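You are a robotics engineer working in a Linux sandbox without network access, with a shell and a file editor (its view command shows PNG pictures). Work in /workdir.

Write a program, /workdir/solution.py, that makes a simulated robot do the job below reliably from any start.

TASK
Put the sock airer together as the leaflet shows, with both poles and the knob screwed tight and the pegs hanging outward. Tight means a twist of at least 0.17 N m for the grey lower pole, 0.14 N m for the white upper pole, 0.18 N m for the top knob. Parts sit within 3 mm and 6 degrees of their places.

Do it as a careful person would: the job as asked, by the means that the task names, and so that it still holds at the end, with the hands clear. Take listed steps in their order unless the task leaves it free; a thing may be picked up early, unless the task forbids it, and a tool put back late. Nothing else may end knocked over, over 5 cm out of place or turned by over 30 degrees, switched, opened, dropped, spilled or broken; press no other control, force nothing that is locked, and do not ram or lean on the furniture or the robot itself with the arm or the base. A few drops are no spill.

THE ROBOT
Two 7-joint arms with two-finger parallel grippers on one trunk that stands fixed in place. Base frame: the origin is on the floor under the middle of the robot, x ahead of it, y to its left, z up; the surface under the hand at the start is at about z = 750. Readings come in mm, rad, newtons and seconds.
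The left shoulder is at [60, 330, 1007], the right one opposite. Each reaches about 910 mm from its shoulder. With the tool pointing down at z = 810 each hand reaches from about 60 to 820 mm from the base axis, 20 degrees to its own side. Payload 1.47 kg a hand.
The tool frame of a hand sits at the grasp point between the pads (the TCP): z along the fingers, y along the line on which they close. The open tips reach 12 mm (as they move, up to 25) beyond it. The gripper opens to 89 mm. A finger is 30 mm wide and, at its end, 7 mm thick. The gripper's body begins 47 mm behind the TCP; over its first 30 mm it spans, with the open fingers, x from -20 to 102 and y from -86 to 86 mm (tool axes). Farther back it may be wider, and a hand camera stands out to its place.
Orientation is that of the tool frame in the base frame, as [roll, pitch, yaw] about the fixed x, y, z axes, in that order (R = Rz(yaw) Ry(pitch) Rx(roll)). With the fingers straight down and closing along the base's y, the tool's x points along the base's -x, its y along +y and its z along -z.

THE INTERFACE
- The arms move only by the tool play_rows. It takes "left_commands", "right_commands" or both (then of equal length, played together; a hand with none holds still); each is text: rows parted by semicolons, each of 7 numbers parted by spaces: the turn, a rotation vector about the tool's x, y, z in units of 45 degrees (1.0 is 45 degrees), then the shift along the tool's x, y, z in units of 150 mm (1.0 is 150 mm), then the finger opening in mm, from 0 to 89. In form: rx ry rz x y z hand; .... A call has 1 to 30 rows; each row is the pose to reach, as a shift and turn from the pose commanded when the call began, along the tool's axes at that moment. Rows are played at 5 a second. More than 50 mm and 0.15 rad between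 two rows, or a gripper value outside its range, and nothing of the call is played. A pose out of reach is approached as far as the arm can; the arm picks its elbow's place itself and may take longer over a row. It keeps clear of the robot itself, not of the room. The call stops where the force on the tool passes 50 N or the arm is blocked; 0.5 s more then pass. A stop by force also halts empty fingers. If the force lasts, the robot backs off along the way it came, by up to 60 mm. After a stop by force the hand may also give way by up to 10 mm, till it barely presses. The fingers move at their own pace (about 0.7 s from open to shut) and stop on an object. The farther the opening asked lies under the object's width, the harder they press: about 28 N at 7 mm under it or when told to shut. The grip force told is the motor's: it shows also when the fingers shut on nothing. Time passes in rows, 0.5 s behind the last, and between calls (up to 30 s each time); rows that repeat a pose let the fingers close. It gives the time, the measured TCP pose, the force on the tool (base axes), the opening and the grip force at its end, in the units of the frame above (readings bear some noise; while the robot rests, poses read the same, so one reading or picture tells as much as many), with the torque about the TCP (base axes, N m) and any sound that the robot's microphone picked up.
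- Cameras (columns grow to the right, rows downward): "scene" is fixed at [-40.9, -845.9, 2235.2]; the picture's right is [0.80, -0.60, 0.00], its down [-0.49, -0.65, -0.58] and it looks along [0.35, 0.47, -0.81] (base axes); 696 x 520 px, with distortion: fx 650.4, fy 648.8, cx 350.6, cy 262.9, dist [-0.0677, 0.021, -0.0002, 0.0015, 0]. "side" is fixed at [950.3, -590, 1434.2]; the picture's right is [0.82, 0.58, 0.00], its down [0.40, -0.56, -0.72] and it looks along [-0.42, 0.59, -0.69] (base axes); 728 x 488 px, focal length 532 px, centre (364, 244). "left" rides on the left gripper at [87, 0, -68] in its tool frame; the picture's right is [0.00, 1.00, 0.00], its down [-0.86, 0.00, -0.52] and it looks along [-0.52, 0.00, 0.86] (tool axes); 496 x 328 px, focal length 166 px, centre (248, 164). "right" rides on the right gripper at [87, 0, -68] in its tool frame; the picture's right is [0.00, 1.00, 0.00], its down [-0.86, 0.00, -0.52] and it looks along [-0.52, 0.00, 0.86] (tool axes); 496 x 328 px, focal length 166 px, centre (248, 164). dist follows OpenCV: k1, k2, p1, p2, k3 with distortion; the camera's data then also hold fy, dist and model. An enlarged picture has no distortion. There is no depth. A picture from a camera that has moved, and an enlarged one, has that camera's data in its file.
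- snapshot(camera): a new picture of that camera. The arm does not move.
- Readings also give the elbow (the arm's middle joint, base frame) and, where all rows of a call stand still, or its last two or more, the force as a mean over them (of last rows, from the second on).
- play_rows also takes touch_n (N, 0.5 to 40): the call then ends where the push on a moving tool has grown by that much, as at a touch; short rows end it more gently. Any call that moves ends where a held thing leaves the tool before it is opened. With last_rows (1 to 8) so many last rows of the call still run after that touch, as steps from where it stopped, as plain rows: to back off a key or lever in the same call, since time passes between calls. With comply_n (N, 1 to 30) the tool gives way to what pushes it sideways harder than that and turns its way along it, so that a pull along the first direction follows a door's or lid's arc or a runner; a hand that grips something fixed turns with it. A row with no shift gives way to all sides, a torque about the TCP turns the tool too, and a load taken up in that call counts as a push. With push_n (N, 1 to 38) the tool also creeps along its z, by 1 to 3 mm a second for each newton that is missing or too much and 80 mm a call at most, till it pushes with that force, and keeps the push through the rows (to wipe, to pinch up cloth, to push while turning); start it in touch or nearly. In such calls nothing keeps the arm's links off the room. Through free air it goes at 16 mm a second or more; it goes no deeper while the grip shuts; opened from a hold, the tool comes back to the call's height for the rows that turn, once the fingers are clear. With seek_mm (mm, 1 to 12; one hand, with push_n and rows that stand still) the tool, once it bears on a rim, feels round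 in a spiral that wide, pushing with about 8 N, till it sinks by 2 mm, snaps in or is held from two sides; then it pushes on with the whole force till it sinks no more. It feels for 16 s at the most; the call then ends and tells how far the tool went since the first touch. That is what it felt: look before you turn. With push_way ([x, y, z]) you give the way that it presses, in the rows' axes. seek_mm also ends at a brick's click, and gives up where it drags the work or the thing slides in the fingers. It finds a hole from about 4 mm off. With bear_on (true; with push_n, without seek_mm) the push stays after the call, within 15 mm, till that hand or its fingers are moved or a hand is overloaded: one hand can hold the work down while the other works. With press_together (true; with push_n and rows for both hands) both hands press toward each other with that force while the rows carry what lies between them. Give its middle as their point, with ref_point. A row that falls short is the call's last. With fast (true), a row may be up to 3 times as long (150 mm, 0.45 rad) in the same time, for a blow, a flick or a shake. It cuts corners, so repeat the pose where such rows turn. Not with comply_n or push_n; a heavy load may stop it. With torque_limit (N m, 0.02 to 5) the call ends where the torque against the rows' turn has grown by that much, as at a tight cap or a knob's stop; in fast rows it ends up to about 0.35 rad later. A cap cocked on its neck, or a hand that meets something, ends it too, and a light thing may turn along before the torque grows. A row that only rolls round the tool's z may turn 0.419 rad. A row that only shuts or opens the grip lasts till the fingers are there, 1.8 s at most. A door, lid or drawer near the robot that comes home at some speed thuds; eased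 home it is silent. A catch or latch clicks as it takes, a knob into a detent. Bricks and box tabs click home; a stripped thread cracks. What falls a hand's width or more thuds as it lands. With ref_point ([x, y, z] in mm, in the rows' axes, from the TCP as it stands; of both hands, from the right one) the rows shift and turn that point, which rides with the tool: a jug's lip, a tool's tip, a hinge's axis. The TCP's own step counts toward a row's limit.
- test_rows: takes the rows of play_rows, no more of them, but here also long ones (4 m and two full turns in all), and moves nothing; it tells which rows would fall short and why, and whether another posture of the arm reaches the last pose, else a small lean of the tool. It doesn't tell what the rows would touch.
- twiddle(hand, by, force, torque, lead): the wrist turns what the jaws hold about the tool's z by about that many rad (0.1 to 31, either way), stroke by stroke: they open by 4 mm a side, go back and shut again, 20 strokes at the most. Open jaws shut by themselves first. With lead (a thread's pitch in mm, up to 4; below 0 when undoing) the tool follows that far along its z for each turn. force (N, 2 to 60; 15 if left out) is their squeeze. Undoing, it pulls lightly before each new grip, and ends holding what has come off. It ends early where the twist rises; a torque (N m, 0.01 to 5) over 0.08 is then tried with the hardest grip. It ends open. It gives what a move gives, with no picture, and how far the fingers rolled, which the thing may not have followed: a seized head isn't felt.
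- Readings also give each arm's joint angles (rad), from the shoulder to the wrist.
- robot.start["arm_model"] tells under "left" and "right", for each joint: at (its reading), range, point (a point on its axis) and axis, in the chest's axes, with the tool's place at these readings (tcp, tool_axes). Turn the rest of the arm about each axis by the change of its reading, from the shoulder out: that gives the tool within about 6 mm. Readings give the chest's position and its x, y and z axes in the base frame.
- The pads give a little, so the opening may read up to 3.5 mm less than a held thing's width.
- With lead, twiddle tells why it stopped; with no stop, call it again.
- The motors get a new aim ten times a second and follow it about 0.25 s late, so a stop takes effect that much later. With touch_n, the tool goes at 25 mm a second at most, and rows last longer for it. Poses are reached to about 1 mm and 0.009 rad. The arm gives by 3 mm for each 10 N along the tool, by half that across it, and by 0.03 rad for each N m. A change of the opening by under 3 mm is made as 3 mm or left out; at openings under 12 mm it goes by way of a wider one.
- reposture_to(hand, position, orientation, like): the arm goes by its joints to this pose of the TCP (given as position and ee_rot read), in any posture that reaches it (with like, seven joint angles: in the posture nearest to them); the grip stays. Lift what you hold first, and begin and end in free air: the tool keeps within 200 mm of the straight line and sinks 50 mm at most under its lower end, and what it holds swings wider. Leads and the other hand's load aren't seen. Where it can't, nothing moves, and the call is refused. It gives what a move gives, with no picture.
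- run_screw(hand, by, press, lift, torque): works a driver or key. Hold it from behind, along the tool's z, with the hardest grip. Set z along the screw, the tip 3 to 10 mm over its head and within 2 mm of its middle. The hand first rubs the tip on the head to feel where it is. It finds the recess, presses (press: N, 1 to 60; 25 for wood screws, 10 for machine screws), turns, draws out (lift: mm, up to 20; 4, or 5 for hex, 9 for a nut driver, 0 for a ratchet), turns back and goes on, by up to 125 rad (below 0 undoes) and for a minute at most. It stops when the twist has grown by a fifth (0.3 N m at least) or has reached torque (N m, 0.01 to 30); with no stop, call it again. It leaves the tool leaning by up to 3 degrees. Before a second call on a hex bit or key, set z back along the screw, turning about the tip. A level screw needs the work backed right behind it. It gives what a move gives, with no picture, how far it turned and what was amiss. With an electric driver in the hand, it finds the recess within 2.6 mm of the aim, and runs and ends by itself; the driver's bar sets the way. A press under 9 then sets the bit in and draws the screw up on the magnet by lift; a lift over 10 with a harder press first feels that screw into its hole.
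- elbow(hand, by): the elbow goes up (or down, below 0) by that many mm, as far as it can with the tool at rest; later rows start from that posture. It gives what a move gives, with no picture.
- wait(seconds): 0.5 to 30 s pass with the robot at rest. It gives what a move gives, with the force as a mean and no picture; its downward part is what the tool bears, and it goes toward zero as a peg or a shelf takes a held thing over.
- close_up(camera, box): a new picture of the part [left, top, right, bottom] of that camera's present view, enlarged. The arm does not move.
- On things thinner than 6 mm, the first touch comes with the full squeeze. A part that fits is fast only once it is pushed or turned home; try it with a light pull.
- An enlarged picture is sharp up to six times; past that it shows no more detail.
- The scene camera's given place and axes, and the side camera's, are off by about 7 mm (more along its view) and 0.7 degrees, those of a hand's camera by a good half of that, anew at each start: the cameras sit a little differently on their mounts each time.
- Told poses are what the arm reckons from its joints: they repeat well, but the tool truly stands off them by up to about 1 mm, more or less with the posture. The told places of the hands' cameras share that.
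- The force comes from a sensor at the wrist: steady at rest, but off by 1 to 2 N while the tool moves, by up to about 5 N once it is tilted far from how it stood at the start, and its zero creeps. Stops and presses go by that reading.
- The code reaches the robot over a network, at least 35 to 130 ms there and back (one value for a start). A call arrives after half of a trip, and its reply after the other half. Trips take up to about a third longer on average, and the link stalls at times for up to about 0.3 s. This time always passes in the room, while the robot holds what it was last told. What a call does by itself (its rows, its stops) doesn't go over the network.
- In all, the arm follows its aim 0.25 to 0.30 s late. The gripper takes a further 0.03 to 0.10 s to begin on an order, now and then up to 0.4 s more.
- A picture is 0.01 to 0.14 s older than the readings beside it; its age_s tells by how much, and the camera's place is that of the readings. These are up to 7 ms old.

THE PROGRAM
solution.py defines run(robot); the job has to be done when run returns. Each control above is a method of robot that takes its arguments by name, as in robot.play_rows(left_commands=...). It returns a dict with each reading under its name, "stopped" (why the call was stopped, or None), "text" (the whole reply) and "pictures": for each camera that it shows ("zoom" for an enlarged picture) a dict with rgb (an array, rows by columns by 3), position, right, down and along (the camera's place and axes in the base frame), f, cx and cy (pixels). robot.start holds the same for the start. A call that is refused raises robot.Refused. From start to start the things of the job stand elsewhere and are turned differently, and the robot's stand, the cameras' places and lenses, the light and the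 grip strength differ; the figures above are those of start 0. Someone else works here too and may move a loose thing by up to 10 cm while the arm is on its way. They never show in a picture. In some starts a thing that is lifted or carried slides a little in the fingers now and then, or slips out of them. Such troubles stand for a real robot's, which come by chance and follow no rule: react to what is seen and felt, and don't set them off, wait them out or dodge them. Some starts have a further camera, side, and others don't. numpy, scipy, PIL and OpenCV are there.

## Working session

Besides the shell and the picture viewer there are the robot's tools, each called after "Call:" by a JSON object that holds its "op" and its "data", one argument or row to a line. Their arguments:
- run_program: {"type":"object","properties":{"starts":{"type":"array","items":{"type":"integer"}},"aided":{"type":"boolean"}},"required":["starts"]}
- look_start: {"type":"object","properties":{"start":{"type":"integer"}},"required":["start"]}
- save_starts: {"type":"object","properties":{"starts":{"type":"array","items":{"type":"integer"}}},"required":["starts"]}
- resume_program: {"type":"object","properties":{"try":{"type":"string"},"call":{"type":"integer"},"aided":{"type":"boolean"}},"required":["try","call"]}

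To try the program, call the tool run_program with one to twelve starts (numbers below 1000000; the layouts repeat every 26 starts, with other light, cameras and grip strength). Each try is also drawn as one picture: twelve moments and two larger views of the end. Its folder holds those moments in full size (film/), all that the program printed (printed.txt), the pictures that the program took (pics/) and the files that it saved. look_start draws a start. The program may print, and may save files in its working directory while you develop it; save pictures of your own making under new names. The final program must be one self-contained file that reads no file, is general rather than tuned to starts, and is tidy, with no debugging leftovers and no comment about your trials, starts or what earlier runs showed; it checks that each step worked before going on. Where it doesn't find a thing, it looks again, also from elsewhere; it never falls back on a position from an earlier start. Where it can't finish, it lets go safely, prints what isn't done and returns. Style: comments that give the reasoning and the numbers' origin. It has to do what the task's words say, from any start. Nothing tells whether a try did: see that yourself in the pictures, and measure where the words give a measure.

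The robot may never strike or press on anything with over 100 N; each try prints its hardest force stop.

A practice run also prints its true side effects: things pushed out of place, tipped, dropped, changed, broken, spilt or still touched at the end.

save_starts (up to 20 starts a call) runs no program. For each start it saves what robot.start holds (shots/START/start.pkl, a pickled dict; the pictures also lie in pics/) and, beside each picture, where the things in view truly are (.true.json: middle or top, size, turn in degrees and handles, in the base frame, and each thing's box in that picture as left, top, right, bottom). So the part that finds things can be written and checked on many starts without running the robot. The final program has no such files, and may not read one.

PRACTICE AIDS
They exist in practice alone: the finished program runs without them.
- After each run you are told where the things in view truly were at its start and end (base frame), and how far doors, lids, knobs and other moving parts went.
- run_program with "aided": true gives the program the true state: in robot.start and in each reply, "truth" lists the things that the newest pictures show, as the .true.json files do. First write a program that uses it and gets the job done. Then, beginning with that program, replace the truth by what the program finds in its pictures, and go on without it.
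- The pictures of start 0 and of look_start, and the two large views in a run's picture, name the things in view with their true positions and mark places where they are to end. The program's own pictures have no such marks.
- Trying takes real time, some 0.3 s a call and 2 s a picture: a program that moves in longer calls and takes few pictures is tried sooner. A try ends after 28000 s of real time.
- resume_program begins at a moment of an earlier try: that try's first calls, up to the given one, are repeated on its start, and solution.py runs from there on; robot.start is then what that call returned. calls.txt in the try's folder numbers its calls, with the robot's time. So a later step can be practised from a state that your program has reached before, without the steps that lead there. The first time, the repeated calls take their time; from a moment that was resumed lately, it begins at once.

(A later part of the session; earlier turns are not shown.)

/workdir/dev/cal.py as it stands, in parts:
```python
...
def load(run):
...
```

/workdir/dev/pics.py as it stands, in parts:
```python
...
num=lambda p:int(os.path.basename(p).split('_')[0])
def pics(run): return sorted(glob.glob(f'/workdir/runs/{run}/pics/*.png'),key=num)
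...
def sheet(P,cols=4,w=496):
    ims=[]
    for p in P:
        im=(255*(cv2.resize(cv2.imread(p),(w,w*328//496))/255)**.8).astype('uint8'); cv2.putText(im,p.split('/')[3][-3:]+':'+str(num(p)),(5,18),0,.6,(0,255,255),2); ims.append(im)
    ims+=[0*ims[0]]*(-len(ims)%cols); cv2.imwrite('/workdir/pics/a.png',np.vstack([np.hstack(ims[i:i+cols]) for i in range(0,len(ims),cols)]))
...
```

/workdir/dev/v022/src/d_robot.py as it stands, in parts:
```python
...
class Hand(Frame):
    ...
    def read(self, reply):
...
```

View /workdir/pics/a.png

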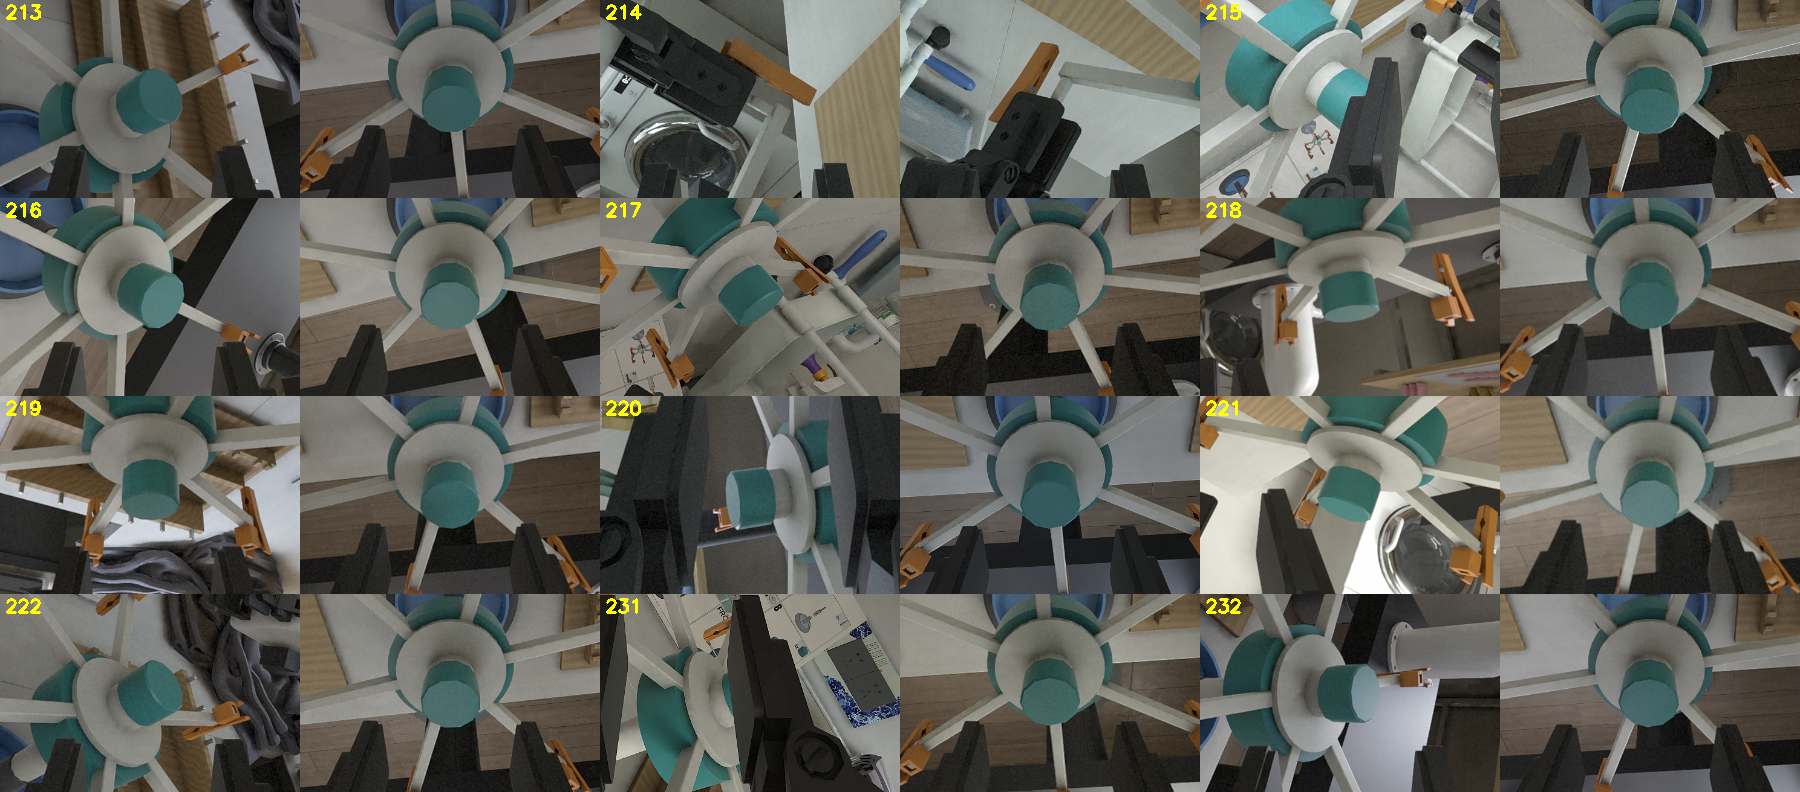

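View /workdir/runs/022_start214/film.png

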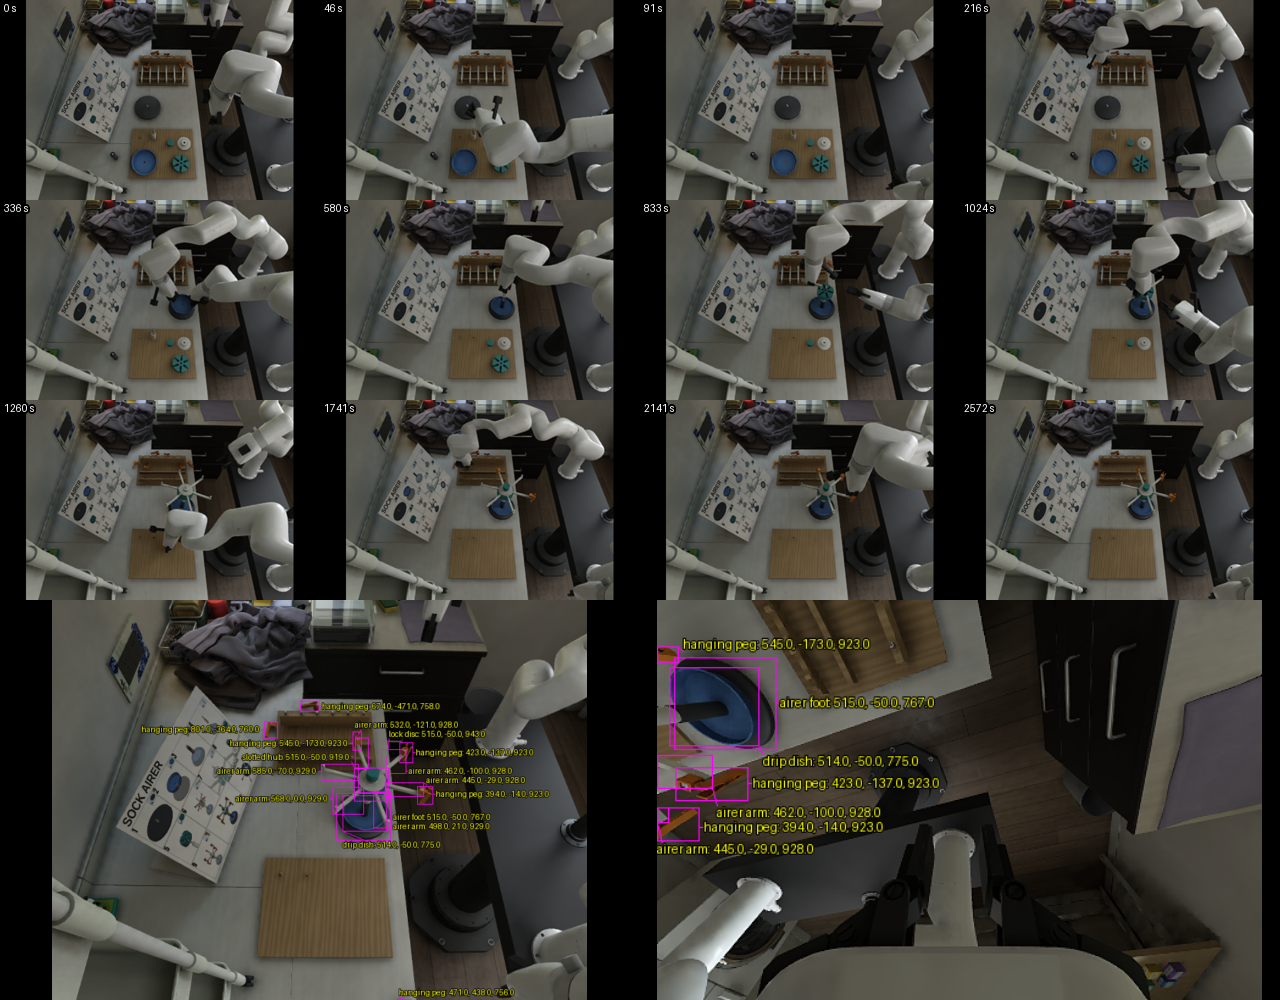

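```bash
cd /workdir; cat > /tmp/t16.py <<'E'
import os,glob,json,cv2,numpy as np
exec(open('/workdir/dev/pics.py').read())
P=[p for p in pics('022_start214') if num(p)>1070]
print(len(P)); 
for p in P:
    d=json.load(open(p[:-3]+'json')); print(num(p),np.round(d['position']).astype(int).tolist(),end='; ')
sheet(P[:48],cols=8,w=248)
E
python /tmp/t16.py; cat src/g_survey.py | sed -n 1,140p
```

```text
114
1071 [770, -216, 869]; 1077 [769, -213, 861]; 1080 [757, -297, 1073]; 1084 [589, -432, 1038]; 1089 [724, -372, 920]; 1097 [718, -386, 922]; 1104 [502, -218, 929]; 1108 [528, 40, 1070]; 1112 [322, 58, 1027]; 1125 [322, 58, 1027]; 1126 [505, -221, 904]; 1131 [322, 58, 1027]; 1132 [534, -250, 920]; 1139 [670, -563, 875]; 1146 [664, -558, 876]; 1152 [506, 53, 1112]; 1153 [530, -258, 1064]; 1161 [520, 30, 1079]; 1167 [535, -33, 1051]; 1171 [602, -248, 1052]; 1174 [742, -211, 1052]; 1187 [537, -33, 1064]; 1191 [527, 40, 1144]; 1198 [226, 40, 1232]; 1201 [177, 41, 1148]; 1206 [539, -36, 1052]; 1213 [609, -254, 1053]; 1216 [750, -217, 1053]; 1229 [539, -37, 1064]; 1233 [540, -38, 1053]; 1234 [750, -217, 1053]; 1237 [609, -254, 1052]; 1247 [539, -39, 1064]; 1251 [541, -39, 1053]; 1252 [609, -254, 1052]; 1255 [749, -217, 1053]; 1268 [539, -37, 1064]; 1272 [540, -39, 1053]; 1273 [749, -216, 1053]; 1276 [609, -254, 1053]; 1289 [539, -38, 1065]; 1303 [418, -45, 1065]; 1304 [481, -160, 1179]; 1312 [494, -128, 1151]; 1317 [403, -13, 1091]; 1318 [494, -128, 1151]; 1327 [418, -45, 1063]; 1338 [540, -38, 1052]; 1342 [750, -217, 1054]; 1345 [609, -255, 1052]; 1352 [539, -41, 1062]; 1356 [540, -42, 1052]; 1359 [750, -217, 1053]; 1362 [750, -217, 1053]; 1369 [537, -40, 1063]; 1373 [539, -41, 1053]; 1374 [750, -217, 1053]; 1377 [609, -255, 1052]; 1390 [537, -40, 1062]; 1394 [527, 39, 1144];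 1400 [178, 40, 1147]; 1404 [225, 39, 1232]; 1409 [539, -40, 1051]; 1417 [750, -218, 1052]; 1420 [750, -218, 1052]; 1433 [540, -40, 1064]; 1437 [540, -41, 1053]; 1438 [750, -218, 1052]; 1441 [610, -255, 1054]; 1448 [538, -42, 1063]; 1452 [527, 39, 1144]; 1458 [178, 40, 1148]; 1461 [226, 39, 1233]; 1471 [418, -45, 1063]; 1472 [482, -160, 1180]; 1480 [495, -129, 1151]; 1487 [403, -14, 1091]; 1488 [497, -129, 1151]; 1496 [419, -45, 1064]; 1507 [541, -38, 1053]; 1511 [750, -218, 1053]; 1514 [609, -256, 1054]; 1527 [540, -42, 1062]; 1531 [541, -44, 1051]; 1532 [609, -256, 1054]; 1535 [749, -218, 1054]; 1548 [537, -43, 1061]; 1553 [527, 40, 1144]; 1560 [226, 41, 1232]; 1563 [178, 41, 1148]; 1568 [539, -38, 1052]; 1574 [609, -254, 1053]; 1578 [749, -217, 1053]; 1585 [542, -47, 1062]; 1589 [527, 39, 1144]; 1596 [226, 41, 1232]; 1599 [177, 41, 1147]; 1604 [538, -38, 1051]; 1611 [609, -255, 1052]; 1614 [749, -217, 1052]; 1627 [541, -45, 1062]; 1631 [540, -46, 1050]; 1632 [749, -217, 1052]; 1633 [749, -217, 1052]; 1646 [536, -39, 1064]; 1658 [415, -45, 1065]; 1659 [481, -159, 1180]; 1667 [495, -128, 1151]; 1674 [401, -12, 1091]; 1675 [495, -127, 1151]; 1683 [417, -44, 1065]; 1694 [539, -35, 1052]; 1698 [750, -216, 1052]; 1701 [609, -254, 1052]; # ----------------------------------------------------------------------------------------
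# Finding things.
# ----------------------------------------------------------------------------------------
FLAT = (1e-4, 1e-4, 0.1, 10, 10, 0.4)       # how a thing that stands on the table is free to move
FINE = (6, 4, 3, 2, 1.5, 1, 0.7)            # mm within which edges are looked for, round by round
# Shares of a shape's edges that are found: about 0.9 where it is, under 0.5 where it is not.
SURE, LIKELY, DOUBTFUL = 0.88, 0.7, 0.55
HOLED = {KNOB: 20, LOWER: 70}               # the lengths of the drums that have a hole in one end


def white_balance(rgb):
    """Gains that turn the table grey: it makes up most of the pixels that are nearly so."""
    pixels = rgb[40:200, 100:400].reshape(-1, 3).astype(float) + 1
    pixels = pixels[(pixels.min(1) > 0.72 * pixels.max(1)) & (pixels.mean(1) > min(60, np.median(pixels)))]
    return 1 / np.median(pixels / pixels.mean(1)[:, None], 0) if len(pixels) else 1.0


def find_flat(shape, views, low, high, yaws=(0,), step=6.0):
    """The likeliest place of a thing that stands on the table, between low and high (x, y)."""
    def best(starts, reaches):
        return max((Body(shape, T) for T in starts), key=lambda body: fit([body], views, {body: FLAT}, reaches))

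    lies = [shift(z=TABLE_Z) @ turn(yaw * DEG * Z) for yaw in yaws]
    rough = best([T for _, T in sweep(shape, lies, views, low, high, (), step, most=3)], (12, 9, 6, 4, 3, 2))
    return best([pose(6 * way) @ rough.T for way in (0 * X, X, -X, Y, -Y)], (4, 3, 2, 1.5))     # a shadow's edge may have caught it


def lies_of(shape, fallen):
    """How a part may rest, upright or fallen, at a height halfway between the table's and a board's."""
    turns = [turn(fallen * np.pi * X)] * (shape is not ARM)
    if fallen and shape not in (DISH, DISC):
        sides = [turn(np.pi / 2 * X)] + [turn(-np.pi / 2 * X), turn(10 * DEG * Y)] * (shape is ARM)     # the last, on its hook
        turns += [turn(yaw * DEG * Z) @ side for yaw in range(0, 360, 12) for side in sides]
    return [shift(z=TABLE_Z + BOARD_THICK / 2 - Body(shape, T).lowest) @ T for T in (T @ pose(-shape.middle) for T in turns)]


def shakes_of(shape):
    """Changes of pose from which a fit is begun anew, in case it has settled on the wrong edges."""
    yaws = {HUB: range(0, 60, 10), PEG: (0, 30, -30, 60, -60)}.get(shape, [0])
    spins = [about(shape.middle, turn(yaw * DEG * Z)) for yaw in yaws]
    return spins + [T for way in (Z, -Z, X, -X, Y, -Y) for T in (about(shape.middle, turn(8 / shape.radius * way)), pose(5 * way))]


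def arm_by_its_ends(T, views, others):
    """An arm's bar fits much as well rolled over, end for end or slid along. Of these poses, gives that
    in which its hook and its post stand out most, and its twin with the two exchanged."""
    middle, along, across = np.array([50, 0, 4.9]), T[:3, 0], unit(cross(Z, T[:3, 0]))
    slides = np.outer(np.arange(-30, 31, 1.5), along)
    turns = [frame_zy(apply(T, middle), cross(along, across), across) @ turn(yaw * DEG * Z) @ turn(roll * DEG * X) @ pose(-middle)
             for yaw in (0, 180) for roll in range(0, 360, 30)]
    scores = np.array([contrast(ARM_ENDS, turned, views, others, 2, slides[:, None]) for turned in turns])
    i, j = np.unravel_index(scores.argmax(), scores.shape)
    return [pose(slides[j]) @ turns[i] @ about(middle, turn(over * Y)) for over in (0, np.pi)]


def by_its_hole(body, views):
    """The knob's outline fits as well end for end, and so does the grey pole's, whose stud blends with the
    table. Of the two poses, gives that with a dark spot for the hole: it has a third of its rim's brightness."""
    def darkness(T, view):
        spots = apply(T, np.vstack([2 * circle(8), 8.5 * circle(8)]) + np.outer((-1.5, 0, 1.5), Z)[:, None])
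        if angle(view.eye - T[:3, 3], -T[:3, 2]) > 65 * DEG or view.hidden(spots[1]).any():
            return 0
        return 0.7 - np.divide(*sample(view.smooth + 1, view.project(spots)).reshape(3, 2, -1).mean(2).T).min()

    twins = body.T, body.T @ about(HOLED[body.shape] / 2 * Z, turn(np.pi * X))
    return max(twins, key=lambda T: sum(darkness(T, view) for view in views))


class Survey(Scene):
    def measure(self, body, views, starts=None, slack=None):
        """Fits one body, from as many of the starts as it takes, and gives the fit's quality.
        Of fits that are about equally good, that from the earliest start counts.

        Views from a single station hardly tell depth, so there the body stays near its start.
        """
        slack = slack or ((0.15, 5) if len({view.station for view in views}) > 1 else (0.005, 0.3))
        others = [other for other in self.things + self.held
                  if other is not body and norm(other.middle - body.middle) < other.shape.radius + 200]
        results = []
        for body.T in starts or [body.T @ shake for shake in shakes_of(body.shape)]:
            results.append((fit([body], views, {body: slack}, FINE, others), body.T))
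            if body.quality > SURE + 0.06 * (body.shape is HUB):        # its outline fits at any turn
                break
        best = max(quality for quality, _ in results)
        body.quality, body.T = next(result for result in results if result[0] > best - (0.04 if body.shape is not HUB else 1e-6))
        return body.quality

    def measure_flat(self, body, views):
        """Fits a loose part by sliding and turning it as it lies, and gives the fit's quality."""
        ground = Frame(pose(body.middle))
        body.ride_on(ground)
        rise = 0.1 if views[1:] else STATION_SLACK[1]       # a lone station cannot drift, so the part does instead
        fit([body], views, {ground: (0.005, 0.005, 0.1, 10, 10, rise)}, FINE, self.things)
        body.ride_on(None)
        return body.quality

    def lay_down(self, body, views):
        """Takes a part into the list of loose ones. Its height, which pictures tell least well, is
        evened to what it lies on."""
        under = body.corners * (1, 1, 0) + (TABLE_Z + BOARD_THICK / 2) * Z
        boarded = np.minimum(self.board.distance(under), self.rack.distance(under)) < 0
        drop = min(body.lowest - TABLE_Z - BOARD_THICK * boarded, key=abs)
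        if abs(drop) < 6 and not (body.shape is ARM and body.T[2, 2] > 0.9):
            body.T = shift(z=-drop) @ body.T
            self.measure_flat(body, views)
        self.loose.append(body)
        note("found", body)  #DEV

    def overviews(self, hand, aside=0.0):
        """Views over one hand's half of the table from three places, each with enlarged tiles."""
        views, y = [], (self.board.T[1, 3] + self.rack.T[1, 3]) / 2 - 30
        for x, out, z, lean in ((470, 130, 1100, 14), (620, 280, 1080, 0), (450, 400, 1100, 14)):
            if wide := self.overview(hand, (x - abs(aside) / 2, y + hand.sign * (out + aside), z), lean):
                views += sum((hand.look((x, y + hand.sign * (270 + aside), TABLE_Z), 135) for x in (470, 700)), wide)
        return views

    def find_fixtures(self, views):
        """Finds the leaflet behind the foot, the board on its left and the rack on its right, in wide views."""
        y = self.airer.T[1, 3]
        left, right = ([view for view in views if view.mount is hand.mount and view.f < 1.2 * FOCAL] for hand in self.hands)
        leaflet = find_flat(LEAFLET, left[:2] + right[:2], (650, y - 250), (1000, y + 250), range(-32, 33, 4))
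        self.board = find_flat(BOARD, left, (420, y + 150), (750, y + 450), range(-12, 13, 3))
        self.rack = find_flat(RACK, right, (420, y - 350), (750, y - 80), range(-12, 13, 3))
        note(leaflet, self.board, self.rack)  #DEV
        return [leaflet, self.board, self.rack, Body(TROLLEY, pose(self.board.T[:3, 3])), Body(LAUNDRY, pose(self.rack.T[:3, 3]))]

    def first_look(self):
        """Finds the foot, and roughly the fixtures, in one view of each hand; gives the views.
        If it has to look again, it does so from elsewhere."""
        aside = self.random.uniform((-50, -60, -20), (50, 60, 60)) * bool(self.fixtures)
        views, self.fixtures = [], [Body(UNSURVEYED, shift(z=TABLE_Z))]
        for hand in self.hands:
            hand.line(shift(z=max(0, 1090 - hand.T[2, 3])) @ hand.T)
            self.go_home(hand)
        for hand in self.hands:
            if not (wide := self.overview(hand, aside + (480, 140 * hand.sign, 1120), 22)):
                raise Trouble(f"the {hand.side} hand does not get over the table")
            hand.gains, hand.mount.T = white_balance(wide[0].rgb), CAMERA_MOUNT
            views += hand.look()
        # Till they are calibrated, the cameras may disagree by 20 mm, so each finds the foot by itself.
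```

View /workdir/pics/a.png

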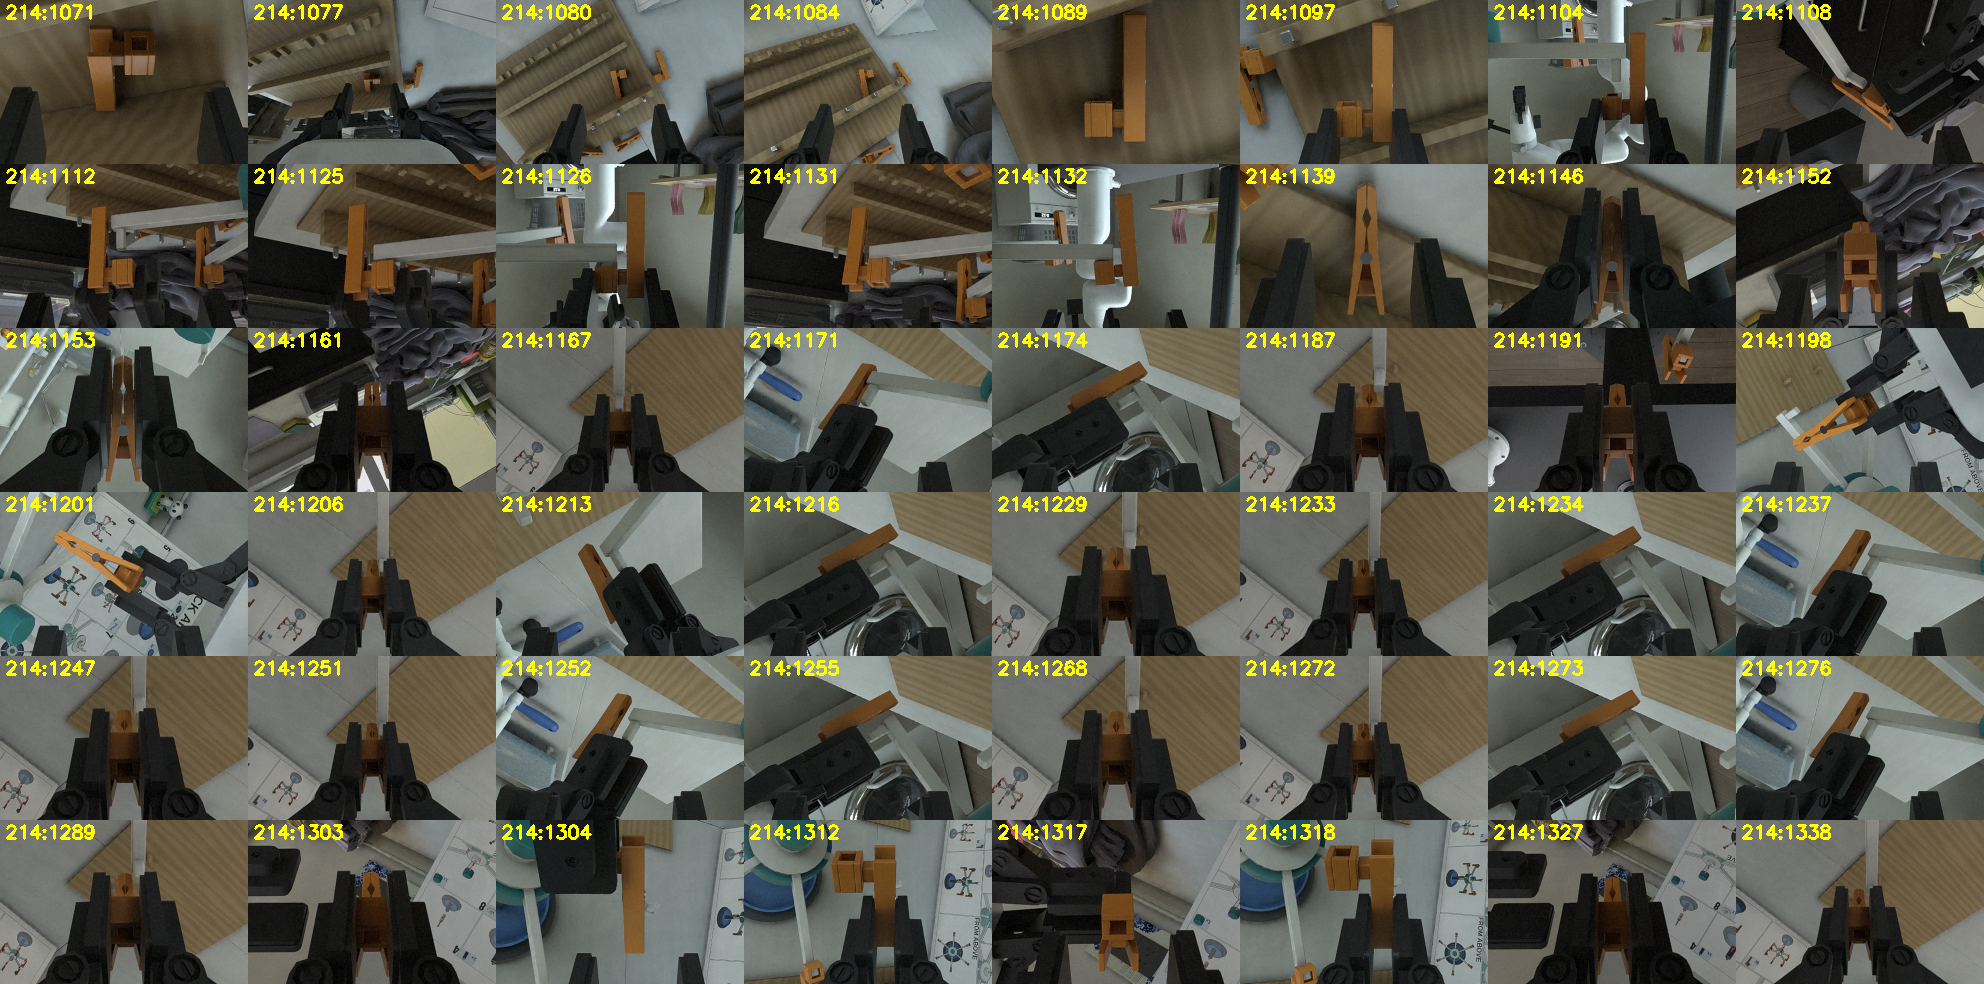

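```bash
cd /workdir; grep -n "def refit_airer" -A42 src/g_survey.py; grep -n "^def fit" -B2 -A75 src/c_vision.py; grep -n "def look_round" -A32 src/e_scene.py; cat > /tmp/t17.py <<'E'
import os,glob,json,cv2,numpy as np
exec(open('/workdir/dev/pics.py').read())
N={num(p):p for p in pics('022_start214')}
sheet([N[n] for n in (1167,1171,1174,1206,1213,1216,1694,1701,1698)],cols=3,w=620)
E
python /tmp/t17.py
```

```text
290:    def refit_airer(self, views, blockers=()):
291-        """Follows the airer, which may have slid a little, and its hub, which turns freely at first.
292-        It counts as there if one of its parts shows clearly. White edges are easily mistaken, while
293-        of the foot little but a dark stud on a dark ground shows under the dish."""
294-        blockers = [*blockers, *self.fitted, *self.held]
295-        wheel = [body for body in self.fitted if body.shape in (HUB, ARM)]
296-        start, results = shift(z=TABLE_Z - self.airer.T[2, 3]) @ self.airer.T, []
297-        for yaw in sorted(range(-30, 31, 5), key=abs) if wheel else ():
298-            self.airer.T = start @ turn(yaw * DEG * Z)
299-            results.append((fit(wheel, views, {self.airer: FLAT}, (6, 4, 2, 1.5, 1), blockers) - abs(yaw) / 1000, self.airer.T))
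300-            if results[-1][0] > (0.75 if wheel[2:] else 0.92):
301-                break
302-        self.airer.T = max(results, key=lambda result: result[0], default=(0, start))[1]
303-        parts = [body for body in self.fitted if body.shape is not PEG]
304-        fit(parts, views, {self.airer: FLAT}, FINE[3:] if wheel else FINE, blockers)
305-        found = any(body.quality > (0.4 if body.shape is FOOT else LIKELY if body.shape.tint == "white" else DOUBTFUL)
306-                    for body in parts)
307-        if not found:
308-            self.airer.T = start
309-        note("airer", found, self.airer.T, len(results), [round(float(b.quality), 2) for b in parts])  #DEV
310-        return found
311-
312-    def find_airer(self):
313-        """Finds the airer anew by its foot, from high enough to clear it wherever it stands."""
314-        middle, far = self.airer.T[:3, 3], round(320 + self.fitted[-1].middle[2] - TABLE_Z)
315-        for span, hand in itertools.product((130, 260), self.hands[::1 if middle[1] > 0 else -1]):
316-            views = self.look_round(hand.other if hand.held else hand, middle, span + 40, 3, far, self.fitted,
317-                                    leans=(12, 30), spread=30)
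318-            if views:
319-                foot = find_flat(FOOT, views, middle[:2] - span, middle[:2] + span, step=4)
320-                self.airer.T = shift(*foot.T[:2, 3] - self.airer.T[:2, 3]) @ self.airer.T
321-                if self.refit_airer(views):
322-                    return
323-        self.airer.T = pose(middle, self.airer.T[:3, :3])
324-        raise Trouble("the airer is not to be seen")
325-
326-
148-
149-
150:def fit(bodies, views, free, reaches=(6, 4, 2.5, 1.5, 1, 0.7), others=()):
151-    """Adjusts frames by least squares till the bodies' edges lie on those in the views.
152-
153-    free maps each frame to how far off it may be: (rad, mm), or six values for its own axes.
154-    Each body's quality becomes the share of its visible edges that were found in their place;
155-    that share of them all is given back. Stations may disagree by 2 mm, so unless some of them
156-    are free, all are let drift in the last rounds.
157-    """
158-    stations = {view.station: view.station.T for view in views}
159-    adrift = stations if len(stations) > 1 and not stations.keys() & free else {}
160-    free = free | dict.fromkeys(adrift, STATION_SLACK)
161-    slots = {frame: slice(6 * i, 6 * i + 6) for i, frame in enumerate(free)}
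162-    began = {frame: inv(frame.T) for frame in free}
163-    prior = np.concatenate([np.repeat(s, 6 // len(s)) for s in free.values()] + [[]]) ** -2.0
164-    for reach in (*reaches, None):
165-        drift = np.concatenate([np.r_[turn_of(began[f] @ f.T), (began[f] @ f.T)[:3, 3]] for f in free] + [[]])
166-        A, b = np.diag(prior), -prior * drift
167-        for body in bodies:
168-            hits, seen = 0.0, 0.0
169-            for view in views:
170-                found = find_edges(body, view, reach or 0.7, {*bodies, *others})
171-                if found is None:
172-                    continue
173-                points, lever, off, weight, outer = found
174-                per_mm = norm(lever)
175-                hits += np.sum(np.where(outer, 1, 0.4) * (weight > 0.05) * (np.abs(off) < 0.8 + 0.3 * per_mm))
176-                seen += np.sum(np.where(outer, 1, 0.4))
177-                if reach is None:
178-                    continue
179-                # Neighbouring points share their errors, so each counts as good to 0.4 mm only.
180-                weight = weight / (1 + np.square(off / (0.3 + 0.3 * reach * per_mm))) ** 2
181-                weight /= np.square(0.4 * per_mm) + 0.5
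182-                J = np.zeros((len(off), len(b)))
183-                for frame, W, sign in ((body, body.world, 1), (view.station, view.station.T, -1),
184-                                       (view.mount, view.camera, -1),
185-                                       (body.carrier, body.carrier and body.carrier.T, 1)):
186-                    if frame in slots and (reach < 2 or frame not in adrift):
187-                        R = W[:3, :3]
188-                        J[:, slots[frame]] += sign * np.hstack([cross(points - W[:3, 3], lever) @ R, lever @ R])
189-                A += J.T @ (J * weight[:, None])
190-                b += J.T @ (weight * off)
191-            body.quality, body.seen = hits / (seen + 5), seen
192-        if reach is not None and free:
193-            step = np.linalg.solve(A, b)
194-            for frame, slot in slots.items():
195-                frame.T = frame.T @ pose(step[slot][3:]) @ turn(step[slot][:3])
196-    for station, told in adrift.items():
197-        station.T = told
198-    return sum(body.quality * body.seen for body in bodies) / (sum(body.seen for body in bodies) + 1e-6)
199-
200-
201-def contrast(shape, T, views, others, step=2.0, shifts=np.zeros((1, 1, 3))):
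202-    """The share of a shape's silhouette across which its tint falls, at T and each of the shifts. For
203-    a part, a fall on one side only is the edge of something larger, and wood inside is no part."""
204-    total, count = np.zeros((2, len(shifts)))
205-    # The foot and the dish do not count as hiding it, since it may lie on them.
206-    others = tuple(other for other in others if other.shape not in (FOOT, DISH) or other.shape.tint == shape.tint)
207-    for view in views:
208-        points, _, outs, outer, shown = shape.outline(apply(inv(T), view.eye))
209-        if not len(some := np.flatnonzero(outer & shown)):
210-            continue
211-        some = some[np.linspace(0, len(some) - 1, 36).astype(int)]
212-        inner, beyond = (view.project(shifts + apply(T, points[some] + k * step * outs[some])) for k in (-1, 1))
213-        tint, clear = view.tint(shape.tint), view.clear(others)
214-        valid = sample(clear, beyond) * sample(clear, inner) * view.inside(beyond)
215-        fall = ramp(sample(tint, inner) - sample(tint, beyond), 0.02, 0.2) * valid
216-        if shape.radius < PART_RADIUS:
217-            fall *= 1 - sample(view.tint("warm"), inner)
218-            total -= norm(fall @ unit((beyond - inner).mean(0))) / len(some)
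219-        total, count = total + fall.mean(1), count + valid.mean(1)
220-    return total / (count + 0.3)
221-
222-
223-def sweep(shape, lies, views, low, high, others=(), step=3.0, most=5):
224-    """Likely poses of a shape: slides it, in each of the lies, over the area from low to high (x, y)."""
225-    grid, found = lattice((-8 * step, -8 * step, 0), (8 * step, 8 * step, 0), step).reshape(-1, 1, 3), []
187:    def look_round(self, hand, point, radius, count, far=230, but=(), seen=(), **more):
188-        """Enlarged views of a point from several sides, other than those that it has been seen from."""
189-        views = []
190-        for _ in range(count):
191-            for T, q in itertools.islice(self.viewpoints(hand, point, far, [v.eye for v in (*seen, *views)], but, **more), 25):
192-                if q is hand.q or self.route(hand, T, q):
193-                    self.travel(hand, T, q)
194-                    views += hand.look(point, radius)
195-                    break
196-        return views
197-
198-    def overview(self, hand, eye, lean):
199-        """A wide view from about that place, leaning forward by lean degrees; none if there is no getting there."""
200-        for more in ((0, 0, 0), (30, 0, 0), (0, 0, 40), (-40, 0, 80), (60, 0, 80), (-100, 0, 110)):
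201-            T = gaze(np.add(eye, more), 0, np.pi, lean * DEG)
202-            if self.visit(hand, T, hand.chain.posture(T), 30):
203-                return hand.look()
204-        return []
205-
206-
```

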